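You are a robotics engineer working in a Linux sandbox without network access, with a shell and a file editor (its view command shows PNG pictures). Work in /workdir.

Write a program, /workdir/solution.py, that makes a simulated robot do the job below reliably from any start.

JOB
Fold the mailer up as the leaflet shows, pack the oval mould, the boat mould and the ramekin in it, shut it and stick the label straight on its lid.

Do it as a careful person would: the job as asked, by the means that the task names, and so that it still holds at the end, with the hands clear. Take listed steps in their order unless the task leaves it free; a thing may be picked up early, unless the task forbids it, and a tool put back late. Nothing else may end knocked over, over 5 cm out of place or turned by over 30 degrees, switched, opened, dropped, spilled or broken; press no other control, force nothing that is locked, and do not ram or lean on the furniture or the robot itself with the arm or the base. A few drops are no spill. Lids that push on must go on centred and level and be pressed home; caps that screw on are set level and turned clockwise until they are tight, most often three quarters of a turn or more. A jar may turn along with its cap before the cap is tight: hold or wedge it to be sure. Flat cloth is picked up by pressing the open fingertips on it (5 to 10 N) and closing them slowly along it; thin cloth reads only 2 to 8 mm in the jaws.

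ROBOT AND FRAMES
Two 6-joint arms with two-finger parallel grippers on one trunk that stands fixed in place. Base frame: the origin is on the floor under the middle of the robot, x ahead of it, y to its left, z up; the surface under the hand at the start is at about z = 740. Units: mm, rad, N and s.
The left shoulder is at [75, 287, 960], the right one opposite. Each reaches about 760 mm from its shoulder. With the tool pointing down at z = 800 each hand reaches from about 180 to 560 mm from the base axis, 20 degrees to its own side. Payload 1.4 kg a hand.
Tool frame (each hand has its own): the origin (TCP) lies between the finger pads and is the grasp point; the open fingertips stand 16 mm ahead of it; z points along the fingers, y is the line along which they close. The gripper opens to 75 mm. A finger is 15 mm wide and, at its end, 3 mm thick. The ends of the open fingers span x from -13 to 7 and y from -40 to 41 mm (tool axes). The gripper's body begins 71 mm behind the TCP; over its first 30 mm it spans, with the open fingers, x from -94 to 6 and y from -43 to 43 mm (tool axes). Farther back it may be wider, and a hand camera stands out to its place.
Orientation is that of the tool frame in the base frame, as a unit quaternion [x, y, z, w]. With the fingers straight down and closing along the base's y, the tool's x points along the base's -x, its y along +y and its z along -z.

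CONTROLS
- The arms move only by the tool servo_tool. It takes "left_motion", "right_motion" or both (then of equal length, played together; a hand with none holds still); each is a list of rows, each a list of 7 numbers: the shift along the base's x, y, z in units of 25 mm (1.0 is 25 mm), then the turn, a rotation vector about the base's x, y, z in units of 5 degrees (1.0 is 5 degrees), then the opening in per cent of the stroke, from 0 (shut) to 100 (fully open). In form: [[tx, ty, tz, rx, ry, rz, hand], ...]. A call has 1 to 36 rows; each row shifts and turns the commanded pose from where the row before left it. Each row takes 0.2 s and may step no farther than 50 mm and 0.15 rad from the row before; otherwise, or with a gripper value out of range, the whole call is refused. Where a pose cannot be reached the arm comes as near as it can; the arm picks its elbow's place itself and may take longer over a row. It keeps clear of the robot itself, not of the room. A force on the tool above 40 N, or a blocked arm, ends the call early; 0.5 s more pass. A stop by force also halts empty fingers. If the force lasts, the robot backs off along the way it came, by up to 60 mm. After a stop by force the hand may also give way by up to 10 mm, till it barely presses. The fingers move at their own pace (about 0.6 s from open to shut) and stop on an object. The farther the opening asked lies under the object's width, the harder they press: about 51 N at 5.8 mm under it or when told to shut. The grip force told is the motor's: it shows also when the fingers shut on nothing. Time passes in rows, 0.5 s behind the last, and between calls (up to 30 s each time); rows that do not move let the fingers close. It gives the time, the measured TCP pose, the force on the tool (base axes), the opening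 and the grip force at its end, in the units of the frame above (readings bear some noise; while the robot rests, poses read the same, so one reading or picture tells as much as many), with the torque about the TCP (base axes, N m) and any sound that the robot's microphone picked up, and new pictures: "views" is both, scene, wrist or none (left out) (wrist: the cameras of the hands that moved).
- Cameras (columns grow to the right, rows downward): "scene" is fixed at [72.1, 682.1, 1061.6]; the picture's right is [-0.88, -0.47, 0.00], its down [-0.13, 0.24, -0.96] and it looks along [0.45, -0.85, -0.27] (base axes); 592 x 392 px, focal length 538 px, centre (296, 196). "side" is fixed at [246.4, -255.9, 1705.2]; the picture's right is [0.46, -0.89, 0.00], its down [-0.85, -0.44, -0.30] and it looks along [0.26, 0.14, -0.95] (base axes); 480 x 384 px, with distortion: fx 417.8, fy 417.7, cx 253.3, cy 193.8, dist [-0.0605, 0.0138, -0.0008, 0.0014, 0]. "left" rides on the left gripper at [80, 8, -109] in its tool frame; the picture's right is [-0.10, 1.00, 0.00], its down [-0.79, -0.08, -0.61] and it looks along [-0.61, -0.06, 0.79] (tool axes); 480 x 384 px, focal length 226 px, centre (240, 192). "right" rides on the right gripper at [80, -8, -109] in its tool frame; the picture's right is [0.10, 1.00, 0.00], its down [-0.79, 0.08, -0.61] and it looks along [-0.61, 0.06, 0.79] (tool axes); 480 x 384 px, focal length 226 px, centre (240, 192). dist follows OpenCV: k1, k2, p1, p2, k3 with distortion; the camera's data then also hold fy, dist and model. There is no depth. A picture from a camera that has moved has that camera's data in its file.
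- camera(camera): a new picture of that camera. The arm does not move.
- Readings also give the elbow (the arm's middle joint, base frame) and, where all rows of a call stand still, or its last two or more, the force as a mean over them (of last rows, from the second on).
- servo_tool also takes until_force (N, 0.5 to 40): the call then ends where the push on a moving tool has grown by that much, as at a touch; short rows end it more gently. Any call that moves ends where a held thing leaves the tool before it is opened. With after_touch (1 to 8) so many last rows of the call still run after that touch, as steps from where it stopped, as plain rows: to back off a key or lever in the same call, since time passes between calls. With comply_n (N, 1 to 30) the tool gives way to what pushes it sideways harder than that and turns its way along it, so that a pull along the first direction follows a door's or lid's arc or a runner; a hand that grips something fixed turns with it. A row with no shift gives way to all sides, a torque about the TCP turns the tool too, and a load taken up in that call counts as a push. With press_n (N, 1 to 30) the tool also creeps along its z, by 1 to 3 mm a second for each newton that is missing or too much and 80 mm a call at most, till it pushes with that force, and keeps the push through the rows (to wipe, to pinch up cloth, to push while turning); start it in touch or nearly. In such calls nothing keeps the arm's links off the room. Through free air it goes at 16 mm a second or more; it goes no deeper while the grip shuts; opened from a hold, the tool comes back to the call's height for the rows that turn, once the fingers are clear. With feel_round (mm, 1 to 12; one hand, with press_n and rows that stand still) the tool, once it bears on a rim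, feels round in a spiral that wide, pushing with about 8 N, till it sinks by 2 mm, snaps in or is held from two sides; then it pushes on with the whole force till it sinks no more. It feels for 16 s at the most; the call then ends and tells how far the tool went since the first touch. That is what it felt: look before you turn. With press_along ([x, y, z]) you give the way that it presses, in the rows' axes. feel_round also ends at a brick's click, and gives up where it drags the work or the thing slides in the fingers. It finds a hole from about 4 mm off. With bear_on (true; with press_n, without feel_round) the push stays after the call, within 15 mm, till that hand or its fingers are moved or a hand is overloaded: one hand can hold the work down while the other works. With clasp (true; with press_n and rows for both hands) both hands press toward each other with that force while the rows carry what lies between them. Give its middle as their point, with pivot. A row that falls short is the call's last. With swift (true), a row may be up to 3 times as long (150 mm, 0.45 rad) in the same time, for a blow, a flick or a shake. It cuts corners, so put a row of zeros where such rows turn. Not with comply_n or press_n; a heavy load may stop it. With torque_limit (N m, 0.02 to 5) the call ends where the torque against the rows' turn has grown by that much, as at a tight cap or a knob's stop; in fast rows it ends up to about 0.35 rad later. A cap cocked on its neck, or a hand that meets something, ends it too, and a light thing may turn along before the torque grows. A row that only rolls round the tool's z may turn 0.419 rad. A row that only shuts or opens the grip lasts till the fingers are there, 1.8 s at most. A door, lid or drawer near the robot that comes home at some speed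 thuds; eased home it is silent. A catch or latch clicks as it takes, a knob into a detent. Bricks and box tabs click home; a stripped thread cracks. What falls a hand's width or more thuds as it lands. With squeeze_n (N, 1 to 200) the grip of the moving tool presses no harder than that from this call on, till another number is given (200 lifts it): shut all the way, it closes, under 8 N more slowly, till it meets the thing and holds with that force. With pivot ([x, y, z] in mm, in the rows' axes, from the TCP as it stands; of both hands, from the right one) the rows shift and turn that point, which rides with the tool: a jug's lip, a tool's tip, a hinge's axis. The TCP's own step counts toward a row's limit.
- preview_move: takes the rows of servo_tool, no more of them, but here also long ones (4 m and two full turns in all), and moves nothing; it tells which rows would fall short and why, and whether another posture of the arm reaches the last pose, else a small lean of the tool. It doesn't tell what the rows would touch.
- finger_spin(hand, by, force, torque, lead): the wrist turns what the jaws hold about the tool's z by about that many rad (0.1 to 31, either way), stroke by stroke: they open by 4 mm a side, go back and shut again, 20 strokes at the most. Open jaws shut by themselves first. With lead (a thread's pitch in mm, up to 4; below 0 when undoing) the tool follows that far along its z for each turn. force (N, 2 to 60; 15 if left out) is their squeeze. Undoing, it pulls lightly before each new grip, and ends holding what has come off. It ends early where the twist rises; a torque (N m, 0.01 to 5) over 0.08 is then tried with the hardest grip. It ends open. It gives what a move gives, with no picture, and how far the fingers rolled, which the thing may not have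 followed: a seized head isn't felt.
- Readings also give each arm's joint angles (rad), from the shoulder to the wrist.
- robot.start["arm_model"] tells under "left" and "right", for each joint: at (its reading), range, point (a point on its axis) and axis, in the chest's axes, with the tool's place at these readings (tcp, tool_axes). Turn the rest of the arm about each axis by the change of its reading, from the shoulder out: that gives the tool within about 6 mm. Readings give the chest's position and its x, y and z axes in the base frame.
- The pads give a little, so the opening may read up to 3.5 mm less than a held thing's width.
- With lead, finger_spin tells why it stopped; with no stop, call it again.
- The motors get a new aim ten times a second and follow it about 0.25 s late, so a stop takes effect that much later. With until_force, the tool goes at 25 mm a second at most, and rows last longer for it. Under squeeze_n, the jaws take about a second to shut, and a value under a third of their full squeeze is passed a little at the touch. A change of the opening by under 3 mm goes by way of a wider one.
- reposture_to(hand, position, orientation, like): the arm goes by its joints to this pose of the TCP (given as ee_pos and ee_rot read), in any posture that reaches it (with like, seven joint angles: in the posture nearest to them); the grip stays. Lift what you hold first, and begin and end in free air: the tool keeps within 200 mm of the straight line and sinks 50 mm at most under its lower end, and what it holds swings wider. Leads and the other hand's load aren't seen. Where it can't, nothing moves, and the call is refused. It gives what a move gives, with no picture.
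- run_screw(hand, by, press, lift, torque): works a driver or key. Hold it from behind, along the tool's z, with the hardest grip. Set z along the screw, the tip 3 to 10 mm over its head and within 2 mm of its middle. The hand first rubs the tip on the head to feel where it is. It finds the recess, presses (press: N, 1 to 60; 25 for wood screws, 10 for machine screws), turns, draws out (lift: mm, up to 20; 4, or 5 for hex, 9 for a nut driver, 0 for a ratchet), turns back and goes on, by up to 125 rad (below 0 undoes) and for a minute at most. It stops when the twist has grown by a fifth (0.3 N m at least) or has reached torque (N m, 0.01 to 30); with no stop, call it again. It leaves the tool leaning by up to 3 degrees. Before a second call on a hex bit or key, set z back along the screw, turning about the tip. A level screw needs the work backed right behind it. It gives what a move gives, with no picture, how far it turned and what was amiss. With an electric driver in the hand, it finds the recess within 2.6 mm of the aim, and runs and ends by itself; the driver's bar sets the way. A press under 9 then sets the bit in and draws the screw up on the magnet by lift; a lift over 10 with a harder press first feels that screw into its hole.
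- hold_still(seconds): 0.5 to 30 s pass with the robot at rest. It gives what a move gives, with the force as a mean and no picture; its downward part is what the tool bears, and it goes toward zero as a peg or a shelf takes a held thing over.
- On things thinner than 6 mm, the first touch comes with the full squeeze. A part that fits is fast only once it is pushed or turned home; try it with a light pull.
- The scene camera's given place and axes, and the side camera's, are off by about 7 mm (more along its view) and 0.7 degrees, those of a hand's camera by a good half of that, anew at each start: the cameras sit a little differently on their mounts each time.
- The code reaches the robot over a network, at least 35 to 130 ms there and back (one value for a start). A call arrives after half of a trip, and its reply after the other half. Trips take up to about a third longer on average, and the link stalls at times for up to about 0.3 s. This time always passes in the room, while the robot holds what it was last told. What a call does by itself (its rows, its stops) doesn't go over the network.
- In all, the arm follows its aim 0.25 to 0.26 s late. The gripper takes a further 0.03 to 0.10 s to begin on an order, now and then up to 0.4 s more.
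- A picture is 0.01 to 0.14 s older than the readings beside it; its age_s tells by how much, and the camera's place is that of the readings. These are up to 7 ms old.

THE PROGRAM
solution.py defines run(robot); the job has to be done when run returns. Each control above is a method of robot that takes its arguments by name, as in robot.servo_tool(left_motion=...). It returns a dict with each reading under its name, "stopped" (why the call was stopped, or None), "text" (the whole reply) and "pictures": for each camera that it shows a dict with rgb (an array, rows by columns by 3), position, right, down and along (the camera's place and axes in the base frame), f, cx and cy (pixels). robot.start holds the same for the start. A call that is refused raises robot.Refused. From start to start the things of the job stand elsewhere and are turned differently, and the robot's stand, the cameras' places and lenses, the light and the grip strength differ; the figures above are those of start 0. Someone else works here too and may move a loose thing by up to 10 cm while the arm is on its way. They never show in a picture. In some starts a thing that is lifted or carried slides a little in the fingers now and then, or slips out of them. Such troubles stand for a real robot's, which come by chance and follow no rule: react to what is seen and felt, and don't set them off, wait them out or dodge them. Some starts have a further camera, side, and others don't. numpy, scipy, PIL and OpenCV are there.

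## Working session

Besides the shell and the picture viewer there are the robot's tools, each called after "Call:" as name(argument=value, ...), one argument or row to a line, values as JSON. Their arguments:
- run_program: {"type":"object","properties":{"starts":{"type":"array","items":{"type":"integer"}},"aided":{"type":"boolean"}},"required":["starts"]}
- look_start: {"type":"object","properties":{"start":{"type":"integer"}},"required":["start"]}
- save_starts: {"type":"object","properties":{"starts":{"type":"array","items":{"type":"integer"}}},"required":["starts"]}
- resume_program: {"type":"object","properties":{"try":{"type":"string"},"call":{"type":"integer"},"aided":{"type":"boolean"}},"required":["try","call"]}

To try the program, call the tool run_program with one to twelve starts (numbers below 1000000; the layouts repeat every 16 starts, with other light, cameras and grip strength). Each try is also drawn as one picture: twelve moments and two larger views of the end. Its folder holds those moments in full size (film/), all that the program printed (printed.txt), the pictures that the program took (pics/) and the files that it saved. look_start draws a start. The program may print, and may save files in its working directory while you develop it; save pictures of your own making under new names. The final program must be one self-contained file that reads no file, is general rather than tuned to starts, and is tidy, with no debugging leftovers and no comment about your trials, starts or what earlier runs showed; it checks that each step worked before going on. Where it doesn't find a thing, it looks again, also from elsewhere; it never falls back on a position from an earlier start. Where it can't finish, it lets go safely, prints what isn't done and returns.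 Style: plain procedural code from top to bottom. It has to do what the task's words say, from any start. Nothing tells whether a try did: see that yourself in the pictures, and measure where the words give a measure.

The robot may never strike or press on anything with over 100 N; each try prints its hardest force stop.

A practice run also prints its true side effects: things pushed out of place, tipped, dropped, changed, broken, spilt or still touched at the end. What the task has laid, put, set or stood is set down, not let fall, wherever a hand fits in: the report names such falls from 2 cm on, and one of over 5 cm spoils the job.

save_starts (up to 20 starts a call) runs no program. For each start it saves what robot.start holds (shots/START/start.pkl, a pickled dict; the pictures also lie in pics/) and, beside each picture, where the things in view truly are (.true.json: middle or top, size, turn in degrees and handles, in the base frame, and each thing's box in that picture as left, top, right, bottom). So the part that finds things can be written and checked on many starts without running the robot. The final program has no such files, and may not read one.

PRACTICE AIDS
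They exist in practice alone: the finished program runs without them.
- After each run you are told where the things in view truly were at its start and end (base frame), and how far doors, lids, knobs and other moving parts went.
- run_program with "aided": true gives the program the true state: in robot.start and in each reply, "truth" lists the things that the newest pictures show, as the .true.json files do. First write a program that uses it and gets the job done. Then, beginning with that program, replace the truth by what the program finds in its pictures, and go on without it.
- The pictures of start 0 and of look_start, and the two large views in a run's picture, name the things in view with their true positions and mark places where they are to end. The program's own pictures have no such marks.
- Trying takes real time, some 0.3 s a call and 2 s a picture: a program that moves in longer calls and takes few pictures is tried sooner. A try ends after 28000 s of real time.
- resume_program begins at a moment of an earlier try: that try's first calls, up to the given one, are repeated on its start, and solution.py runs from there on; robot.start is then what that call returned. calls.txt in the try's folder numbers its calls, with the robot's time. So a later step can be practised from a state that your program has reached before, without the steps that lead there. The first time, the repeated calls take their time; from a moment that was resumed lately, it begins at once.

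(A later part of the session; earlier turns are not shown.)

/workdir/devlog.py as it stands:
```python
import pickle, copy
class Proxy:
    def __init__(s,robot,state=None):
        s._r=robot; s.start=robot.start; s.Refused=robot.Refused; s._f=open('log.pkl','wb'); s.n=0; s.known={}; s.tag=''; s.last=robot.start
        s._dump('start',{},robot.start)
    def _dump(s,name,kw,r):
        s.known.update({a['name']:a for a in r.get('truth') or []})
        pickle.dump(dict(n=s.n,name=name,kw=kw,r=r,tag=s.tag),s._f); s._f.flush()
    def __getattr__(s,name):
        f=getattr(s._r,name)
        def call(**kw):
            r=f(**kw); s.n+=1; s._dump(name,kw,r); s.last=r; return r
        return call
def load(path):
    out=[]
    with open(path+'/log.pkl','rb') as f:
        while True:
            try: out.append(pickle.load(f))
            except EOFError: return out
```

```bash
cd /workdir; for s in 9 0 11 12; do echo "=== $s"; awk '/MARK straight/{f=1} /MARK front/{print; exit} f' runs/097_start$s/out.txt | grep -v "swing\|creep" | cut -c1-150 | tail -32; done
```

```text
=== 9
94 MARK straight
99 NOTE right hand out of reach, approached as far as the arm can row 6 (row 6: the arm would meet the other arm; short by 12.0 mm and 0.035 rad)
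105 NOTE left hand out of reach, approached as far as the arm can row 6 (row 6: the arm would meet the other arm; short by 5.0 mm and 0.0 rad)
105 up [-99.8  27.7  20.3] front=2.6 back=8.2 lid=0.1 back=8 front=3 @[398.0, -51.0, 749.0] 2 t8
113 touch [-116.4   22.1  -20.2] front=0.0 back=-0.0 lid=0.1 back=-0 front=0 @[398.0, -51.0, 741.0] 2 t0
114 on [-79.2  16.   50.9] front=5.8 back=22.9 lid=0.3 back=23 front=6 @[406.0, -51.0, 762.0] 2 t23
115 pinch [-8.3 23.6 93.7] 2.4 front=15.0 back=53.3 lid=0.4 back=53 front=15 @[423.0, -50.0, 783.0] 2 t54
117 down [-56.1   8.5  10.1] front=65.3 back=22.8 lid~0.4 back=23 front=65 @[401.0, -63.0, 741.0] 4 t0
118 MARK pre
118 MARK _prefold
122 obs right 0.88 moved [ -9.4 -10.9] 1.7 err [-1.2 -3.9] -0.0  front=66 back=21
135 front [-45.9  25.3   3.3] front=73 @[395.0, -57.0, 741.0] 0 t0
136 more [-15.2  24.   29.8] [-43.9  25.4   2.4] N 7.5 lag -5.4 front=74 @[396.0, -57.0, 741.0] -1 t0
137 more [-11.6  24.   24.4] [-44.1  25.3   1.8] N 7.7 lag -4.9  @[397.0, -57.0, 741.0] -1 t0
138 more [-9.4 24.  20.1] [-43.9  25.    1.3] N 7.9 lag -4.6  @[397.0, -57.0, 741.0] -1 t0
139 more [-7.9 24.  16.4] [-45.3  26.   -0.9] N 8.4 lag -5.7  @[397.0, -57.0, 741.0] -1 t0
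140 STOP stopped in row 2 (left hand): the force on the tool passed its limit a
140 more [-6.8 24.  12.5] [-46.2  23.4   4.2] N 8.4 lag 0.0  @[397.0, -57.0, 742.0] -1 t0
141 off back=20 front=43 @[419.0, -52.0, 742.0] -13 t0
145 obs left 0.49 moved [26.2  8.4] -14.1 err [-1.2  0.1] 0.9  front=79 fearL=-42 fearR=-33
154 MARK front
=== 0
103 MARK straight
111 up [-66.4  13.8  76.9] front=0.3 back=0.3 lid=0.1  @[376.0, -7.0, 742.0] -4 t0
117 touch [-107.6   22.2    3.9] front=0.3 back=0.2 lid=0.1  @[376.0, -7.0, 742.0] -4 t0
118 on [-89.5  23.4  75.5] front=6.5 back=24.3 lid=0.3 Louter=2 back=24 front=6 @[381.0, -7.0, 763.0] -4 t25
119 pinch [ -6.4  23.1 128.5] 2.5 front=8.9 back=62.7 lid=0.4 back=63 front=9 @[405.0, -9.0, 788.0] -4 t63
121 down [-53.6  20.5  40.3] front=65.8 back~58.8 lid~0.4 front=66 @[391.0, -8.0, 744.0] -3 t2
122 MARK pre
122 MARK _prefold
126 obs right 0.83 moved [-0.  -5.6] 0.9 err [-5.  -3.2] 0.5  front=68 back=25
134 front [-23.8  27.4  35. ] back=27 front=127 @[391.0, -7.0, 741.0] 0 t0
135 more [-15.2  24.   29.8] [-18.4  27.7  29.8] N 7.5 lag 1.7 Lfear=-4 Louter=0 Rfear=-4 front=137 @[391.0, -7.0, 741.0] 0 t0
136 more [-11.6  24.   24.4] [-16.5  28.2  28.1] N 10.9 lag 5.2 Lfear=-9 Rfear=-9 front=139 @[391.0, -7.0, 741.0] 0 t0
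137 more [-11.6  24.   24.4] [-16.1  29.   26.7] N 13.9 lag 3.8 Lfear=-13 Rfear=-13 front=141 @[391.0, -7.0, 741.0] 0 t0
138 more [-11.6  24.   24.4] [-15.2  29.2  25.8] N 16.1 lag 2.5 Lfear=-16 Rfear=-16 @[391.0, -7.0, 741.0] 0 t0
139 more [-9.4 24.  20.1] [-14.3  29.9  22.4] N 20.0 lag 3.7 Lfear=-26 Rfear=-26 front=146 @[391.0, -7.0, 741.0] 0 t0
140 more [-9.4 24.  20.1] [-12.4  29.5  21.4] N 22.0 lag 2.1 Lfear=-37 Rfear=-37 front=150 @[391.0, -7.0, 741.0] 0 t0
141 more [-9.4 24.  20.1] [-9.8 29.1 15.6] N 23.1 lag -4.2 Lfear=-76 Rfear=-76 front=161 @[391.0, -7.0, 741.0] 0 t0
142 more [-7.9 24.  16.4] [-10.3  29.2  14.3] N 23.4 lag -1.3 Lfear=-78 Rfear=-78 @[391.0, -7.0, 741.0] 0 t0
143 more [-6.8 24.  12.5] [-12.3  30.8   9.7] N 25.3 lag -1.5  @[391.0, -7.0, 741.0] 0 t0
144 off Lfear=-41 Rfear=-41 front=80 @[391.0, -7.0, 741.0] 0 t0
148 obs left 0.79 moved [4.3 6.5] -0.5 err [-1.7  2.4] -0.1  front=75 fearL=-40 fearR=-36
152 MARK front
=== 11
54 MARK straight
63 NOTE left hand out of reach, approached as far as the arm can row 11 (row 11: the arm would meet the other arm; short by 4.0 mm and 0.0 rad)
63 up [-99.6  26.9  43.3] front=5.7 back=15.1 lid=0.1 Louter=2 back=15 front=6 @[388.0, 5.0, 755.0] 2 t15
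71 touch [-102.9   28.1  -13.9] front=1.1 back=-0.0 lid=0.2 back=-0 front=1 @[386.0, 5.0, 742.0] 2 t0
72 on [-77.5  26.5  71. ] front=5.8 back=30.2 lid=0.3 back=30 front=6 @[393.0, 5.0, 768.0] 2 t30
73 pinch [ -9.   25.7 116.9] 2.5 front=10.7 back=60.4 lid=0.3 back=60 front=11 @[413.0, 6.0, 787.0] 2 t61
75 down [-56.   20.3  27.5] front=68.3 back=26.2 lid~0.3 back=26 front=68 @[394.0, 2.0, 742.0] 2 t0
76 MARK pre
76 MARK _prefold
80 obs right 0.89 moved [ 2.5 -2.6] 0.1 err [0.3 0.5] 0.0  front=68 back=24
87 front [-33.4  27.6  27.6] front=126 @[383.0, 6.0, 741.0] 2 t0
88 more [-15.2  24.   29.8] [-31.6  27.5  27.7] N 7.5 lag 7.1  @[383.0, 6.0, 741.0] 1 t0
89 more [-15.2  24.   29.8] [-31.   28.1  26.8] N 11.3 lag 6.0  @[383.0, 6.0, 741.0] 1 t0
90 more [-15.2  24.   29.8] [-30.3  28.   26.9] N 14.6 lag 5.7 front=129 @[383.0, 6.0, 741.0] 1 t0
91 more [-11.6  24.   24.4] [-28.1  29.9  20. ] N 20.1 lag 2.9 Lfear=-3 Louter=0 Rfear=-3 front=136 @[383.0, 6.0, 741.0] 1 t0
92 more [-11.6  24.   24.4] [-27.7  29.6  20.2] N 21.8 lag 2.9  @[383.0, 6.0, 741.0] 1 t0
93 more [-11.6  24.   24.4] [-27.6  30.4  20. ] N 23.5 lag 2.6  @[384.0, 6.0, 741.0] 1 t0
94 STOP stopped in row 2 (left hand): the force on the tool passed its limit a
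94 more [-9.4 24.  20.1] [-29.4  27.8  30.2] N 26.5 lag 16.5 front=130 @[384.0, 6.0, 741.0] 1 t0
95 STOP stopped in row 3 (left hand): the force on the tool passed its limit a
95 more [-7.9 24.  16.4] [-27.3  28.1  34.6] N 26.5 lag 23.1 back=25 front=116 @[391.0, 7.0, 741.0] -2 t0
96 STOP stopped in row 3 (left hand): the force on the tool passed its limit a
96 more [-6.8 24.  12.5] [-23.6  27.8  35. ] N 26.5 lag 25.5 front=114 @[395.0, 6.0, 741.0] -1 t0
97 off Rfear=-1 back=23 front=64 @[415.0, 4.0, 742.0] 2 t0
101 obs left 0.77 moved [26.6 -1.1] 0.3 err [-5.   2.5] 0.3  front=100 fearL=-41 fearR=-29 front~100
109 MARK front
=== 12
149 MARK straight
157 up [-83.7  27.8  66.4] front=5.6 back=22.5 lid=0.2 Louter=2 back=22 front=6 @[407.0, -14.0, 761.0] 3 t23
164 touch [-96.5  25.8   1. ] front=1.2 back=3.4 lid=0.2 back=3 front=1 @[404.0, -14.0, 745.0] 3 t3
165 on [-66.6  19.9  83.5] front=5.4 back=33.2 lid=0.3 back=33 front=5 @[412.0, -14.0, 770.0] 3 t33
166 pinch [ -2.   23.9 128.2] 2.5 front=9.4 back=61.5 lid=0.3 back=62 front=9 @[431.0, -13.0, 787.0] 3 t62
168 down [-54.5  14.9  42.2] front=64.7 back~56.7 lid~0.3 front=65 @[407.0, -22.0, 744.0] -2 t3
169 MARK pre
169 MARK _prefold
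173 obs right 0.77 moved [ 0.3 -7.1] 1.1 err [-1.4 -0.5] 0.5  front=68 back=25
181 front [-27.3  27.9  32.7] Louter=0 back=27 front=129 @[398.0, -20.0, 741.0] -1 t0
182 more [-15.2  24.   29.8] [-26.6  28.2  30.8] N 7.5 lag 7.0  @[398.0, -20.0, 741.0] -1 t0
183 more [-15.2  24.   29.8] [-25.5  28.7  30. ] N 11.3 lag 5.7 front=131 @[398.0, -20.0, 741.0] -1 t0
184 more [-15.2  24.   29.8] [-24.3  29.   28.8] N 14.4 lag 3.9 front=134 @[398.0, -20.0, 741.0] -1 t0
185 more [-11.6  24.   24.4] [-22.7  29.2  25.6] N 19.0 lag 5.7 Lfear=-5 Rfear=-5 front=138 @[398.0, -20.0, 741.0] -1 t0
186 more [-11.6  24.   24.4] [-21.8  29.2  24.9] N 22.3 lag 4.5 Lfear=-9 Rfear=-9 front=139 @[398.0, -20.0, 741.0] -1 t0
187 more [-9.4 24.  20.1] [-24.5  31.2  18.9] N 26.5 lag 4.2  @[398.0, -20.0, 741.0] -1 t0
188 more [-7.9 24.  16.4] [-24.6  30.5  17.4] N 26.5 lag 5.8 Lfear=-13 Rfear=-13 front=141 @[398.0, -20.0, 741.0] -1 t0
189 more [-6.8 24.  12.5] [-25.7  29.7  16.3] N 26.5 lag 7.7  @[399.0, -20.0, 741.0] -1 t0
190 off Lfear=-1 Rfear=-1 front=76 @[399.0, -20.0, 741.0] -1 t0
194 obs left 0.71 moved [0.2 3.3] -0.6 err [-2.1  2.8] -0.1  front=89 fearL=-38 fearR=-37
200 MARK front
```

```bash
cd /workdir; for s in 0 11 12; do echo "=== $s"; awk '/MARK front/{f=1} /MARK _fold_sides/{print; exit} f' runs/097_start$s/out.txt | grep -v "swing\|creep\|more\|^[0-9]* *File\|\^\^" | sed 's/ @\[.*//' | cut -c1-130 | head -75; done
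```

```text
=== 0
152 MARK front
153 by [226.4  87.7  69.4] Ltop=2
154 lid [-59.6  53.3 127.4] lid=8
155 slid [ 4.9 42.9 46.3] Lbear=-7 back=140 front=85
166 back Lbear=-37 lid=-3
167 off Rbear=-37
172 obs right 0.91 moved [-3.7 -7.8] 0.1 err [-4.3 -4.5] 1.1  back=91 bearL=-35 bearR=-38
173 MARK back
173 MARK _fold_walls
175 grip [-52.1  46.2  30.6] 2.5 back=94 front=89
181 obs left 0.76 moved [1.  6.8] -0.1 err [-2.   3.2] 0.5  front=91 back=88
184 lid [ 53.8  48.4 130.1] 2.1 front=88.8 back=90.5 lid=1.1 back=90 lid=1
189 obs right 0.79 moved [ 2.3 -6.8] 0.7 err [-2.6 -3.6] 0.2 
194 at [88.3 87.6 21.4] Rbear=-34 back=93 lid=-1
195 ear 90 [18.3 90.8 24.7] [24.2 93.9 31. ] Rbear=73
196 ear 165 [39.3 53.5 24.9] [43.5 58.4 27.7] Rbear=172
197 off front~88.0 back~93.0 lid=-1.2 Rbear=116
201 obs right 0.77 moved [1.  0.7] 0.3 err [-2.6 -3.9] 0.5  bearR=88
202 MARK bearR
207 obs right 0.72 moved [ 3.9 -1.6] 1.9 err [-2.8 -3.4] 0.4 
210 lid [ 53.9  46.9 131.7] 2.1 front=88.0 back=92.7 lid=-0.1 Rbear=90
214 obs left 0.78 moved [7.1 5.7] -0.6 err [-2.8  2.5] -0.2 
217 at [89.4 88.5 22.4] Lbear=-34
218 ear 90 [18.3 90.8 24.7] [23.8 92.6 29.8] Lbear=78
219 ear 165 [39.3 53.5 24.9] [41.8 57.3 25.6] Lbear=172
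220 off front~88.0 back~92.7 lid=0.0 Lbear=93
224 obs left 0.76 moved [1.  0.7] 0.1 err [-1.9  2.2] -0.1  bearL=88
225 MARK bearL
228 grip [-49.9  49.1  30.7] 2.3 
233 obs right 0.73 moved [ 0.2 -5.4] 0.5 err [-2.7 -4.1] 0.4 
236 at [-89.8  87.6  26.9] Lbear=90
237 ear 90 [-15.5  90.8  25.5] [-24.8  93.5  24.9] Rfear=87
238 ear 155 [-30.8  54.7  25.5] [-32.6  55.9  27. ] Rfear=164
239 off front=89.3 back~91.4 lid~-3.4 Rfear=86
243 obs right 0.72 moved [2. 2.] 1.0 err [-2.7 -3. ] 1.3  fearR=91
244 MARK fearR
250 obs right 0.76 moved [ 1.1 -2.1] 0.6 err [-3.5 -2.9] 0.9 
254 grip [-51.6  48.8  29.7] 2.5 back=91 lid=-3
259 obs left 0.69 moved [1.9 4. ] -0.2 err [-1.   2.5] 0.4 
262 at [-89.8  89.2  27.4] 
263 ear 90 [-15.5  90.8  25.5] [-23.   92.8  25.6] Lfear=92
264 ear 155 [-30.8  54.7  25.5] [-29.6  56.7  27. ] Lfear=163
265 off front=88.9 back~90.3 lid~-3.4 Lfear=86
269 obs left 0.74 moved [ 3.3 -1.2] -1.7 err [-0.8  3.3] -0.3  fearL=91
270 MARK fearL
270 MARK _fold_ears
271 rolled front=88.7 back=90.2 lid~-3.5 Router=17 Rtop=2
272 under [ -4.3 171.2  67. ] Linner=3 Louter=6 Ltop=4
273 60 [ -4.2 144.7  89.6] front=89.3 back~90.2 lid~-3.5 Linner=7 Louter=51 Ltop=8 Router=5
274 side [ -8.2  93.3 106.9] front=89.5 back~90.2 lid~-3.5 Lfear=89 Louter=82
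275 over [-8.  39.  61.1] [-6.5 37.1 62.8] Linner=12 Louter=90 Ltop=84
277 STOP stopped in row 8 (left hand): the held thing left the tool; the comman
278 STOP stopped in row 2 (left hand): the held thing left the tool; the comman
279 tuck [ 1.2 76.8 28.2] 9.1 16.8 [] Ltop=69.4 Linner=110.6 Linner=111 Ltop=69
280 (9.7, 9.1) [-5.4 78.1 16.7] 9.1 16.0 [] Ltop=69.1 Linner=110.9 
284 (10.0, 9.1) [-3.8 77.8 22.5] 9.2 11.7 [] Ltop=69.6 Linner=110.5 
288 (10.3, 10.4) [-3.7 77.2 18.2] 10.6 2.4 [] Ltop=70.2 Linner=108.4 Linner=108
292 (10.0, 9.4) [-0.5 78.9 20.2] 9.3 2.8 ['click'] Ltop=81.9 Linner=98.5 Linner=98 Ltop=82
295 off [-0.2 74.  84.9] 24.8 0.0 ['click'] Ltop=82.1 Linner=97.2 
296 seat [-1.1 64.4 50.3] ['click'] Linner=92 Ltop=87 Lwing=-3
297 off ['click'] 
302 obs left 0.59 moved [-6.2  3. ] 1.9 err [-0.8  3.6] 0.6  outerL=91 topL=90 innerL=90 fearL=87 bearL=82
303 MARK sideL
309 obs left 0.65 moved [-2.3  2.8] -0.5 err [-2.1  3.4] 0.1 
313 grip [-53.9  46.1  30.6] 2.1 Lwing=-1 back=89
317 obs right 0.69 moved [-4.8 -6. ] -0.0 err [-1.9 -3.5] 0.0  topL~80
319 rolled front=90.6 back=88.6 lid~-5.6 front=91
320 under [ -6.3 172.3  66.8] 
321 60 [ -4.9 146.4  91.4] front=91.1 back~88.6 lid~-5.6 Rinner=6 Router=50 Rtop=7
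322 side [ -6.   97.9 104.8] front=91.3 back~88.6 lid~-5.6 Router=78
323 over [-8.  39.  61.1] [-4.2 39.4 62.3] Rfear=90 Rinner=12 Router=90 Rtop=85
325 STOP stopped in row 8 (right hand): the held thing left the tool; the comma
326 tuck [ 3.7 75.9 27.4] 9.3 2.3 [] Rtop=75.7 Rinner=104.6 Rinner=105 Rtop=76
327 (9.7, 9.3) [ 2.6 76.8 23.8] 9.9 3.8 ['click'] Rtop=82.3 Rinner=98.1 Rinner=98 Rtop=82
330 off [ 0.6 74.7 85.5] 24.6 0.0 ['click'] Rtop=84.0 Rinner=95.2 Rinner=95 Rtop=84
=== 11
109 MARK front
110 by [229.7  84.2  69.5] Lfear=-1 Ltop=2
111 lid [-64.2  54.4 124.5] 
112 slid [ 6.6 43.2 28. ] 
118 back 
119 off 
123 obs right 0.46 moved [ 1.4 -3.4] 0.3 err [-3.6 -0.8] 0.7  back=25 bearL=-35 bearR=-37
125 by [229.   84.6  69.5] 
126 lid [-63.7  56.  129.6] lid=8
127 slid [12.7 42.4 43.5] Lbear=-5 Rbear=-5 back=138 lid=4
138 back Lbear=-38 lid=2
139 off Rbear=-38 back=96
143 obs right 0.41 moved [-6.1 -1.4] -1.1 err [-7.6 -1.4] -0.4  back=90 bearL=-35 bearR=-47 bearR~-47
144 MARK back
144 MARK _fold_walls
148 grip [-48.4  45.4  31.1] 2.5 front=89
154 obs left 0.65 moved [1.5 6.5] 0.1 err [-0.9  1.5] -0.0  front=95 back=93
160 lid [ 52.6  47.3 137.6] 1.9 front=88.5 back=85.8 lid=6.6 back=86 lid=7
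165 obs right 0.72 moved [ 1.5 -3.5] 0.2 err [ 0.6 -2. ] 0.2  front~103 fearL~-26
170 at [88.9 87.5 22.1] Rbear=-32
171 ear 90 [18.3 90.8 24.7] [22.9 91.3 32.5] Rbear=82 back=88 lid=5
172 ear 165 [39.3 53.5 24.9] [43.8 54.4 32. ] Rbear=172 front=79
173 off front~78.7 back~87.6 lid=4.9 Rbear=90
177 obs right 0.73 moved [ 1.3 -1.8] 0.1 err [ 0.9 -2.7] 0.3  bearR=87 front~107
178 MARK bearR
183 obs right 0.67 moved [ 5.2 -4. ] 1.1 err [-1.8 -2.3] -0.7  front~105 fearL~-26
187 lid [ 54.7  46.5 134.4] 2.2 front=78.5 back=89.9 lid=2.4 back=90 lid=2
191 obs left 0.63 moved [4.1 2.5] -0.4 err [-1.7 -0.6] -0.1  front~106
197 at [91.8 87.1 23.8] 
198 ear 90 [18.3 90.8 24.7] [24.5 93.1 37.8] Lbear=80
199 ear 165 [39.3 53.5 24.9] [43.5 52.3 28.6] Lbear=172
200 off front~78.5 back~90.7 lid=1.9 Lbear=90
204 obs left 0.62 moved [0.4 0.5] -0.3 err [-3.3  1. ] -0.4  bearL=88 front~104
205 MARK bearL
211 grip [-51.6  46.3  31.7] 2.5 front=89
216 obs right 0.69 moved [2.6 0.4] -0.6 err [ 1.2 -0.7] -0.9  front~101
218 at [-89.5  90.2  25.3] 
219 ear 90 [-15.5  90.8  25.5] [-30.7  98.9  19.4] Rfear=65
220 ear 155 [-30.8  54.7  25.5] [-33.6  92.7  20.3] Rfear=86
221 off front=90.2 back~89.1 lid~1.1 Rfear=44
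225 obs right 0.73 moved [0.2 2.9] 2.1 err [-1.9 -2.5] 0.2  fearR=91
226 MARK fearR
232 obs right 0.73 moved [0.4 0.8] -0.5 err [-0.6 -2.8] -0.3  front~102
235 grip [-54.2  47.9  30.7] 2.3 back=87 lid=1
240 obs left 0.71 moved [-0.9 -0.4] -0.6 err [-2.2 -1.4] -0.7 
246 at [-89.5  87.1  26.9] 
247 ear 90 [-15.5  90.8  25.5] [-23.9  97.1  24.6] Lfear=80
248 ear 155 [-30.8  54.7  25.5] [-31.3  59.6  26.6] Lfear=164
249 off front=88.8 back~87.1 lid~0.6 Lfear=87
253 obs left 0.73 moved [ 5.1 -1.3] -0.6 err [-0.1  0.4] -0.3  fearL=90
254 MARK fearL
254 MARK _fold_ears
255 rolled front=87.5 back=87.1 lid~0.6 Router=7 Rtop=9 front=88
256 under [  6.3 177.7  72.3] Linner=6 Louter=7 Ltop=7 Rtop=7
257 60 [ -5.4 146.4  91.2] front=89.8 back~87.1 lid~0.6 Louter=56 Router=1 front=90
258 side [ -8.1  92.8 108.7] front=89.4 back~87.1 lid~0.6 Lfear=89 Louter=87
259 over [-8.  39.  61.1] [-6.2 34.8 66.2] Linner=11 Louter=90 Ltop=80
261 tuck [27.7 74.1 61.4] 10.2 2.2 [] Ltop=96.6 Linner=4.3 Lbear=93 Lfear=92 Linner=4 Ltop=97 front=87
262 (9.7, 10.2) [26.3 75.5 57.6] 10.4 4.2 [] Ltop=96.7 Linner=4.3 
266 (9.7, 9.4) [27.1 77.4 57.1] 9.9 2.9 [] Ltop=96.8 Linner=3.8 
270 (10.0, 9.9) [27.5 76.7 57.3] 9.9 3.1 [] Ltop=96.8 Linner=4.0 
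274 (10.0, 10.7) [28.4 75.4 58.7] 10.8 2.5 [] Ltop=95.6 Linner=4.4 
278 (9.7, 10.6) [28.  76.7 57.2] 10.6 2.2 [] Ltop=95.8 Linner=4.2 
282 (9.4, 10.1) [28.1 76.9 56.5] 10.2 2.8 [] Ltop=96.5 Linner=3.9 Lbear=91
286 (9.4, 8.9) [28.8 78.2 56.9] 8.9 2.7 [] Ltop=97.6 Linner=3.5 
290 (9.7, 10.4) [29.5 76.7 58.1] 10.5 1.9 [] Ltop=96.1 Linner=4.2 
293 off [-11.6  86.2  64.7] 24.8 0.0 [] Ltop=96.1 Linner=5.7 Lbear=89 Lfear=87 Louter=69 front=89
294 seat [ 3.4 57.9 58.8] [] Linner=34 Louter=72 Ltop=78
295 off [] Linner=19 Louter=67
296 again [-13.8  67.5  29.1] Lbear=92 Lfear=92 Linner=23 Louter=13 Ltop=123
298 tuck [-1.6 74.9 21. ] 10.2 2.1 [] Ltop=140.6 Linner=26.9 Lbear=94 Lfear=94 Linner=27 Louter=1 Ltop=141
299 (9.7, 10.2) [-2.  76.1 20.1] 10.2 1.8 [] Ltop=139.2 Linner=29.1 Linner=29
303 (9.7, 10.4) [-3.8 80.4 19.2] 10.3 0.1 [] Ltop=135.5 Linner=35.0 Linner=35 Ltop=136
307 (9.4, 9.1) [-4.9 80.2 18.4] 9.2 1.4 [] Ltop=135.4 Linner=35.4 
311 (9.7, 8.9) [-6.1 82.  16.7] 9.0 1.4 [] Ltop=133.5 Linner=39.0 Linner=39 Ltop=134
=== 12
200 MARK front
201 by [222.4  85.6  65.4] 
202 lid [-61.4  54.2 128.9] Ltop=2 lid=8
203 slid [ 6.2 40.9 44.7] Lbear=-7 Rbear=-7 back=140
215 back Lbear=-40 front=65 lid=2
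216 off Rbear=-40 back=97
220 obs right 0.45 moved [-6. -7.] 0.2 err [-6.1 -4.2] 1.0  back=94 bearL=-35 bearR=-45 bearR~-45
221 MARK back
221 MARK _fold_walls
224 grip [-48.9  48.   31.9] 2.7 front=89
231 obs left 0.67 moved [-2.3  6.8] -0.2 err [-1.6  2.4] 0.2  front=96 back=94
234 lid [ 53.8  47.2 130.6] 2.1 front=89.5 back=89.7 lid=2.1 back=90
240 obs right 0.69 moved [ 0.1 -3.7] 0.0 err [-2.4 -3.4] 0.3 
245 at [87.5 89.1 21.3] Rbear=-31
246 ear 90 [18.3 90.8 24.7] [23.9 89.7 30.9] Rbear=81
247 ear 165 [39.3 53.5 24.9] [44.3 53.1 32.2] Rbear=172 front=82
248 off front~81.8 back~90.6 lid=1.4 Rbear=90
252 obs right 0.65 moved [ 1.6 -0.3] -0.1 err [-0.8 -3.7] 0.2  bearR=88 front~101
253 MARK bearR
258 obs right 0.64 moved [ 8.7 -2.5] 1.2 err [-2.3 -2.4] 0.4  front~101
263 lid [ 56.9  44.6 134.2] 1.9 front~81.7 back=90.3 lid=2.2 
267 obs left 0.62 moved [6.2 4.9] -0.4 err [-2.1  2.4] 0.0  front~103
271 at [89.  89.1 22. ] Lbear=-31
272 ear 90 [18.3 90.8 24.7] [27.7 90.6 31.8] Lbear=81
273 ear 165 [39.3 53.5 24.9] [43.9 57.5 27.6] Lbear=172
274 off front~81.6 back~91.2 lid=1.4 Lbear=90
278 obs left 0.65 moved [ 1.5 -0.5] -0.0 err [-1.6  1.9] -0.0  bearL=87 front~106
279 MARK bearL
282 grip [-50.   47.3  31.1] 2.4 front=89
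287 obs right 0.6 moved [ 1.9 -0.7] -0.4 err [-0.6 -0.9] 0.5 
289 at [-89.   87.5  24.2] 
290 ear 90 [-15.5  90.8  25.5] [-33.   98.7  20. ] Rfear=17
291 ear 155 [-30.8  54.7  25.5] [-45.9  56.6  21.6] Rfear=4
292 off front=86.4 back~89.6 lid~1.4 front=86
296 obs right 0.7 moved [16.1  5.1] 2.6 err [-0.4 -3.1] 1.1  fearR=87
297 MARK fearR
303 obs right 0.65 moved [-2.2 -2.6] -0.3 err [-1.5 -2.8] 0.8 
306 grip [-51.9  47.3  30.6] 2.1 front=90
311 obs left 0.74 moved [0.7 1.3] -0.8 err [-1.7  0.9] -0.4 
313 at [-91.6  89.5  23.9] 
314 ear 90 [-15.5  90.8  25.5] [-35.2  99.7  18.8] Lfear=10 front=88
315 ear 155 [-30.8  54.7  25.5] [-47.7  58.2  21.8] Lfear=2 back=88
316 off front=85.1 back~88.0 lid~0.7 front=85
320 obs left 0.69 moved [12.2 -0. ] -2.4 err [-2.7  2.2] -0.8  fearL=85
321 MARK fearL
321 MARK _fold_ears
322 rolled front=86.8 back=87.6 lid~0.7 Router=3 Rtop=7 front=87
323 under [ -2.  176.6  68.1] Linner=7 Louter=3 Ltop=8
324 60 [ -6.  147.1  90.1] front=86.7 back~87.6 lid~0.7 Linner=-1 Ltop=28 Router=1
325 side [ -6.6  90.7 107.2] front=86.7 back~87.6 lid=0.4 Rtop=1
326 over [-8.  39.  61.1] [-16.3  45.2  52.1] 
328 tuck [-1.5 79.4 23. ] 10.2 0.1 [] Ltop=27.9 Linner=-0.6 back=86
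329 (9.7, 10.2) [-5.3 80.9 15.8] 10.2 0.1 [] Ltop=27.9 Linner=-0.6 
333 (9.7, 8.9) [-5.8 82.3 14.1] 8.9 0.1 [] Ltop=27.9 Linner=-0.6 
337 (10.0, 9.5) [-5.9 83.5 14.6] 9.7 0.1 [] Ltop=27.9 Linner=-0.6 
341 (10.0, 10.4) [-6.  83.8 14. ] 10.3 0.2 [] Ltop=27.9 Linner=-0.6 
345 (9.7, 10.1) [-6.8 83.  15.3] 10.0 0.1 [] Ltop=27.9 Linner=-0.6 
349 (9.7, 10.4) [-6.7 83.2 15. ] 10.3 0.1 [] Ltop=27.9 Linner=-0.6 
353 (9.4, 10.3) [-5.9 83.7 15.1] 10.2 0.1 [] Ltop=27.9 Linner=-0.6 
357 (9.4, 9.7) [-6.4 80.8 14.1] 9.7 0.1 [] Ltop=27.9 Linner=-0.6 
360 off [ 1.2 70.7 85.2] 24.5 0.0 [] Ltop~27.9 Linner~-0.6 
361 seat [-27.5  80.4  16.8] [] Lfear=-5
362 off [] Lfear=-1
363 again [-11.3  52.3  27.3] 
365 tuck [-3.1 80.5 21. ] 9.7 0.1 [] Ltop=27.9 Linner=-0.6 
366 (9.7, 9.7) [-5.7 81.3 14.7] 9.7 0.1 [] Ltop=27.9 Linner=-0.6 
370 (9.7, 9.4) [-6.3 82.6 12.6] 9.3 0.0 [] Ltop=27.9 Linner=-0.6 
374 (10.0, 10.4) [-7.7 83.6 15.8] 10.4 0.1 [] Ltop=27.9 Linner=-0.6 
378 (9.7, 10.0) [-7.  84.1 14.3] 10.3 0.1 [] Ltop=27.9 Linner=-0.6 
382 (9.7, 10.3) [-7.1 84.5 14.3] 10.3 0.1 [] Ltop=27.9 Linner=-0.6 
386 (9.7, 10.0) [-6.9 82.  14.6] 9.9 0.1 [] Ltop=27.8 Linner=-0.6 
390 (9.7, 10.1) [-6.6 83.5 14.5] 10.2 0.3 [] Ltop=27.8 Linner=-0.6 
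394 (9.7, 10.1) [-7.4 84.6 13.5] 10.0 0.1 [] Ltop=27.8 Linner=-0.6 
397 off [ 3.5 72.7 85.8] 25.5 0.1 [] Ltop~27.8 Linner~-0.6 Louter=1
398 seat [-28.4  81.5  13.3] [] Lfear=-5
```

```bash
cd /workdir; cat vis.py | head -48
```

```text
import numpy as np, cv2
from kin import *
from scipy.ndimage import map_coordinates
THICK=3.0
def _half():
    wing=[(111+44*t-21.8*t*(1-t),77+48*t+21.8*t*(1-t)) for t in np.linspace(0,1,6)]
    return dict(
     outer=('base',88.2,[(-53,88.2),(-53,146.3),(-48.9,146.3),(48.9,146.3),(53,146.3),(53,88.2)],(2,5)),
     top=('outer',146.3,[(-48.9,146.3),(-48.9,153.1),(48.9,153.1),(48.9,146.3)],(1,3)),
     inner=('top',153.1,[(-48.7,153.1),(-45.8,209),(45.8,209),(48.7,153.1)],(3,)),
     fear=('front',84.8,[(-106.7,84.8),(-105.4,106.5),(-91.2,131.4),(-58,131.4),(-54.5,127),(-54,84.8)],(5,)),
     bear=('back',84.8,[(54,84.8),(54.5,127),(58,131.4),(91.2,131.4),(105.4,106.5),(106.7,84.8)],(5,)),
     wing=('lid',77,wing+[(184.8,125),(201.3,77)],(7,)))
def build():
    corner=[(237.2+22.8*np.sin(t),49.3+22.8*np.cos(t)) for t in np.linspace(0,np.pi/2,5)]
    notch=[(-108.5+12*np.cos(t),12*np.sin(t)) for t in np.linspace(-np.pi/2,np.pi/2,7)]
    P={'base':(None,None,None,[(-51.5,-88.2),(-51.5,88.2),(51.5,88.2),(51.5,-88.2)],(0,1,2,3)),
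       'front':('base',(-51.5,0),(0,1,0),[(-51.5,84.8),(-51.5,-84.8),(-108.5,-84.8),*notch,(-108.5,84.8)],(0,1,10)),
       'back':('base',(51.5,0),(0,-1,0),[(51.5,-84.8),(51.5,84.8),(109.1,84.8),(109.1,-84.8)],(0,1,2,3)),
       'lid':('back',(109.1,0),(0,-1,0),[(109.1,-77),(109.1,77),(210,77),(210,-77)],(0,1,2,3)),
       'flap':('lid',(210,0),(0,-1,0),[(210,-72.1),(210,72.1),*corner,*[(x,-y) for x,y in corner[::-1]]],(0,))}
    for tag,s in (('L',1),('R',-1)):
        for n,(par,y,poly,creases) in _half().items():
            P[n+tag]=(par+tag if par in('outer','top') else par,(0,s*y),(s,0,0),[(a,s*b) for a,b in poly],creases)
    return P
PANELS=build(); NAMES=list(PANELS); IDX={n:i for i,n in enumerate(NAMES)}
POLY=[np.array(PANELS[n][3],float) for n in NAMES]
def frames(ang):
    F=[]
    for n,(par,pt,ax,_,_) in PANELS.items():
        if par is None: F.append(np.eye(4)); continue
        R=rotv(np.array(ax)*np.radians(ang.get(n,0.))); c=np.array([*pt,THICK/2])
        F.append(F[IDX[par]]@pose(R,c-R@c))
    return np.array(F)
def samples(gap=5.0):
    out=[]
    def add(i,poly,creases,sign):
        poly=np.array(poly,float); nxt=np.roll(poly,-1,0); area=np.sum(poly[:,0]*nxt[:,1]-poly[:,1]*nxt[:,0])
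        for k,(a,b) in enumerate(zip(poly,nxt)):
            L=np.linalg.norm(b-a); n=max(1,int(L/gap)); d=(b-a)/L; nrm=np.array([d[1],-d[0]])*np.sign(area)*sign
            for t in (np.arange(n)+1)/(n+1): out.append([i,*(a+(b-a)*t),*nrm,k in creases])
    for i,n in enumerate(NAMES): add(i,POLY[i],PANELS[n][4],1)
    for s in (1,-1): add(0,[(-10.6,78.8*s),(10.6,78.8*s),(10.6,83.3*s),(-10.6,83.3*s)],(),-1)
    return np.array(out)
SAMP=samples()
MASKS=[]
for poly in POLY:
    m=np.zeros((800,800),np.uint8); cv2.fillPoly(m,[np.int32(np.round((poly+400)*16))],1,shift=4); MASKS.append(m)
```

```bash
cd /workdir; python3 - <<'E'
import devlog
L=devlog.load('runs/097_start9')
for e in L:
    if e['n'] in(99,105,106): print(e['n'],len(e['kw'].get('left_motion',e['kw'].get('right_motion'))),e['r']['text'][:900],'\n')
E
ls runs/097_start12/pics | head -80 | tr '\n' ' '
```

```text
99 9 time_s: 164.0
left_ee_pos: [312.9, -34.6, 838.0]
left_ee_rot: [0.703, 0.684, 0.036, 0.194]
left_ft_force: [2.5, -4.6, -1.1]
left_moment: [0.05, 0.09, 0.01]
left_width: 74.7
left_grip_force: 0.0
left_joint angles: [1.045, 0.499, 0.0, 1.815, 0.463, 1.731, -0.583]
left_elbow: [131.8, 172.9, 1193.3]
right_ee_pos: [488.7, -26.8, 750.9]
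right_ee_rot: [-0.503, 0.776, 0.356, 0.136]
right_ft_force: [-1.6, -1.5, 18.0]
right_moment: [0.05, 0.24, -0.06]
right_width: 0.0
right_grip_force: 43.4
right_joint angles: [0.379, 1.175, 0.0, 1.021, 0.78, 0.803, -0.705]
right_elbow: [305.4, -200.3, 1062.4]
right hand out of reach, approached as far as the arm can: row 6 (row 6: the arm would meet the other arm; short by 12.0 mm and 0.035 rad)
right joints allow a turn about the tool's z of: [2.793, 0.0]
chest position: [0.0, -0.1, 959.9]
chest axes: [[1.0, 0.0, 0.0003], [0.0, 1.0, 0.0], [-0.0003, 0.0, 1.0]] 

105 15 time_s: 172.9
left_ee_pos: [322.9, -30.8, 789.8]
left_ee_rot: [0.695, 0.69, 0.046, 0.195]
left_ft_force: [-4.3, 1.0, -5.4]
left_moment: [-0.17, 0.06, -0.01]
left_width: 74.7
left_grip_force: 1.6
left_joint angles: [1.026, 0.611, 0.0, 1.862, 0.304, 1.749, -0.586]
left_elbow: [150.7, 154.6, 1176.6]
left hand out of reach, approached as far as the arm can: row 6 (row 6: the arm would meet the other arm; short by 5.0 mm and 0.0 rad)
right_ee_pos: [488.4, -26.5, 750.8]
right_ee_rot: [-0.503, 0.775, 0.357, 0.136]
right_ft_force: [-0.5, -0.9, 18.3]
right_moment: [0.04, 0.22, -0.01]
right_width: 0.0
right_grip_force: 43.2
right_joint angles: [0.379, 1.176, 0.0, 1.021, 0.78, 0.799, -0.705]
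right_elbow: [305.4, -200.3, 1062.4]
left joints allow a turn about the tool's z of: [1.396, 0.0]
chest position: [-0.1, -0.1, 959.9]
chest axes: [[1.0, 0.0, 0.0003], [0.0, 1.0, 0.0], [-0.0003, 0.0, 1.0]] 

106 13 time_s: 176.3
left_ee_pos: [299.7, -40.4, 749.5]
left_ee_rot: [0.695, 0.687, 0.049, 0.207]
left_ft_force: [2.2, -4.2, -2.3]
left_moment: [0.13, -0.02, -0.07]
left_width: 74.8
left_grip_force: 0.1
left_joint angles: [1.094, 0.698, 0.0, 1.925, 0.145, 1.784, -0.529]
left_elbow: [145.2, 130.9, 1160.0]
right_ee_pos: [488.3, -26.3, 750.8]
right_ee_rot: [-0.503, 0.775, 0.358, 0.136]
right_ft_force: [-1.1, -1.1, 19.2]
right_moment: [0.04, 0.19, -0.05]
right_width: 0.0
right_grip_force: 43.6
right_joint angles: [0.379, 1.176, 0.0, 1.021, 0.78, 0.798, -0.705]
right_elbow: [306.8, -203.8, 1061.1]
left joints allow a turn about the tool's z of: [1.571, -1.222]
chest position: [0.0, -0.1, 959.9]
chest axes: [[1.0, 0.0, 0.0003], [0.0, 1.0, 0.0], [-0.0003, 0.0, 1.0]] 

000_left.json 000_left.png 000_right.json 000_right.png 000_scene.json 000_scene.png 000_side.json 000_side.png 003_left.json 003_left.png 006_right.json 006_right.png 009_left.json 009_left.png 012_right.json 012_right.png 016_left.json 016_left.png 019_left.json 019_left.png 023_left.json 023_left.png 026_left.json 026_left.png 030_right.json 030_right.png 033_right.json 033_right.png 037_right.json 037_right.png 040_right.json 040_right.png 047_left.json 047_left.png 051_left.json 051_left.png 054_left.json 054_left.png 074_right.json 074_right.png 078_right.json 078_right.png 085_right.json 085_right.png 106_left.json 106_left.png 125_left.json 125_left.png 145_left.json 145_left.png 163_left.json 163_left.png 205_right.json 205_right.png 228_left.json 228_left.png 256_right.json 256_right.png 268_left.json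 268_left.png 278_right.json 278_right.png 291_right.json 291_right.png 298_right.json 298_right.png 307_left.json 307_left.png 319_left.json 319_left.png 329_right.json 329_right.png 339_right.json 339_right.png 346_right.json 346_right.png 354_left.json 354_left.png 364_left.json 364_left.png 
```

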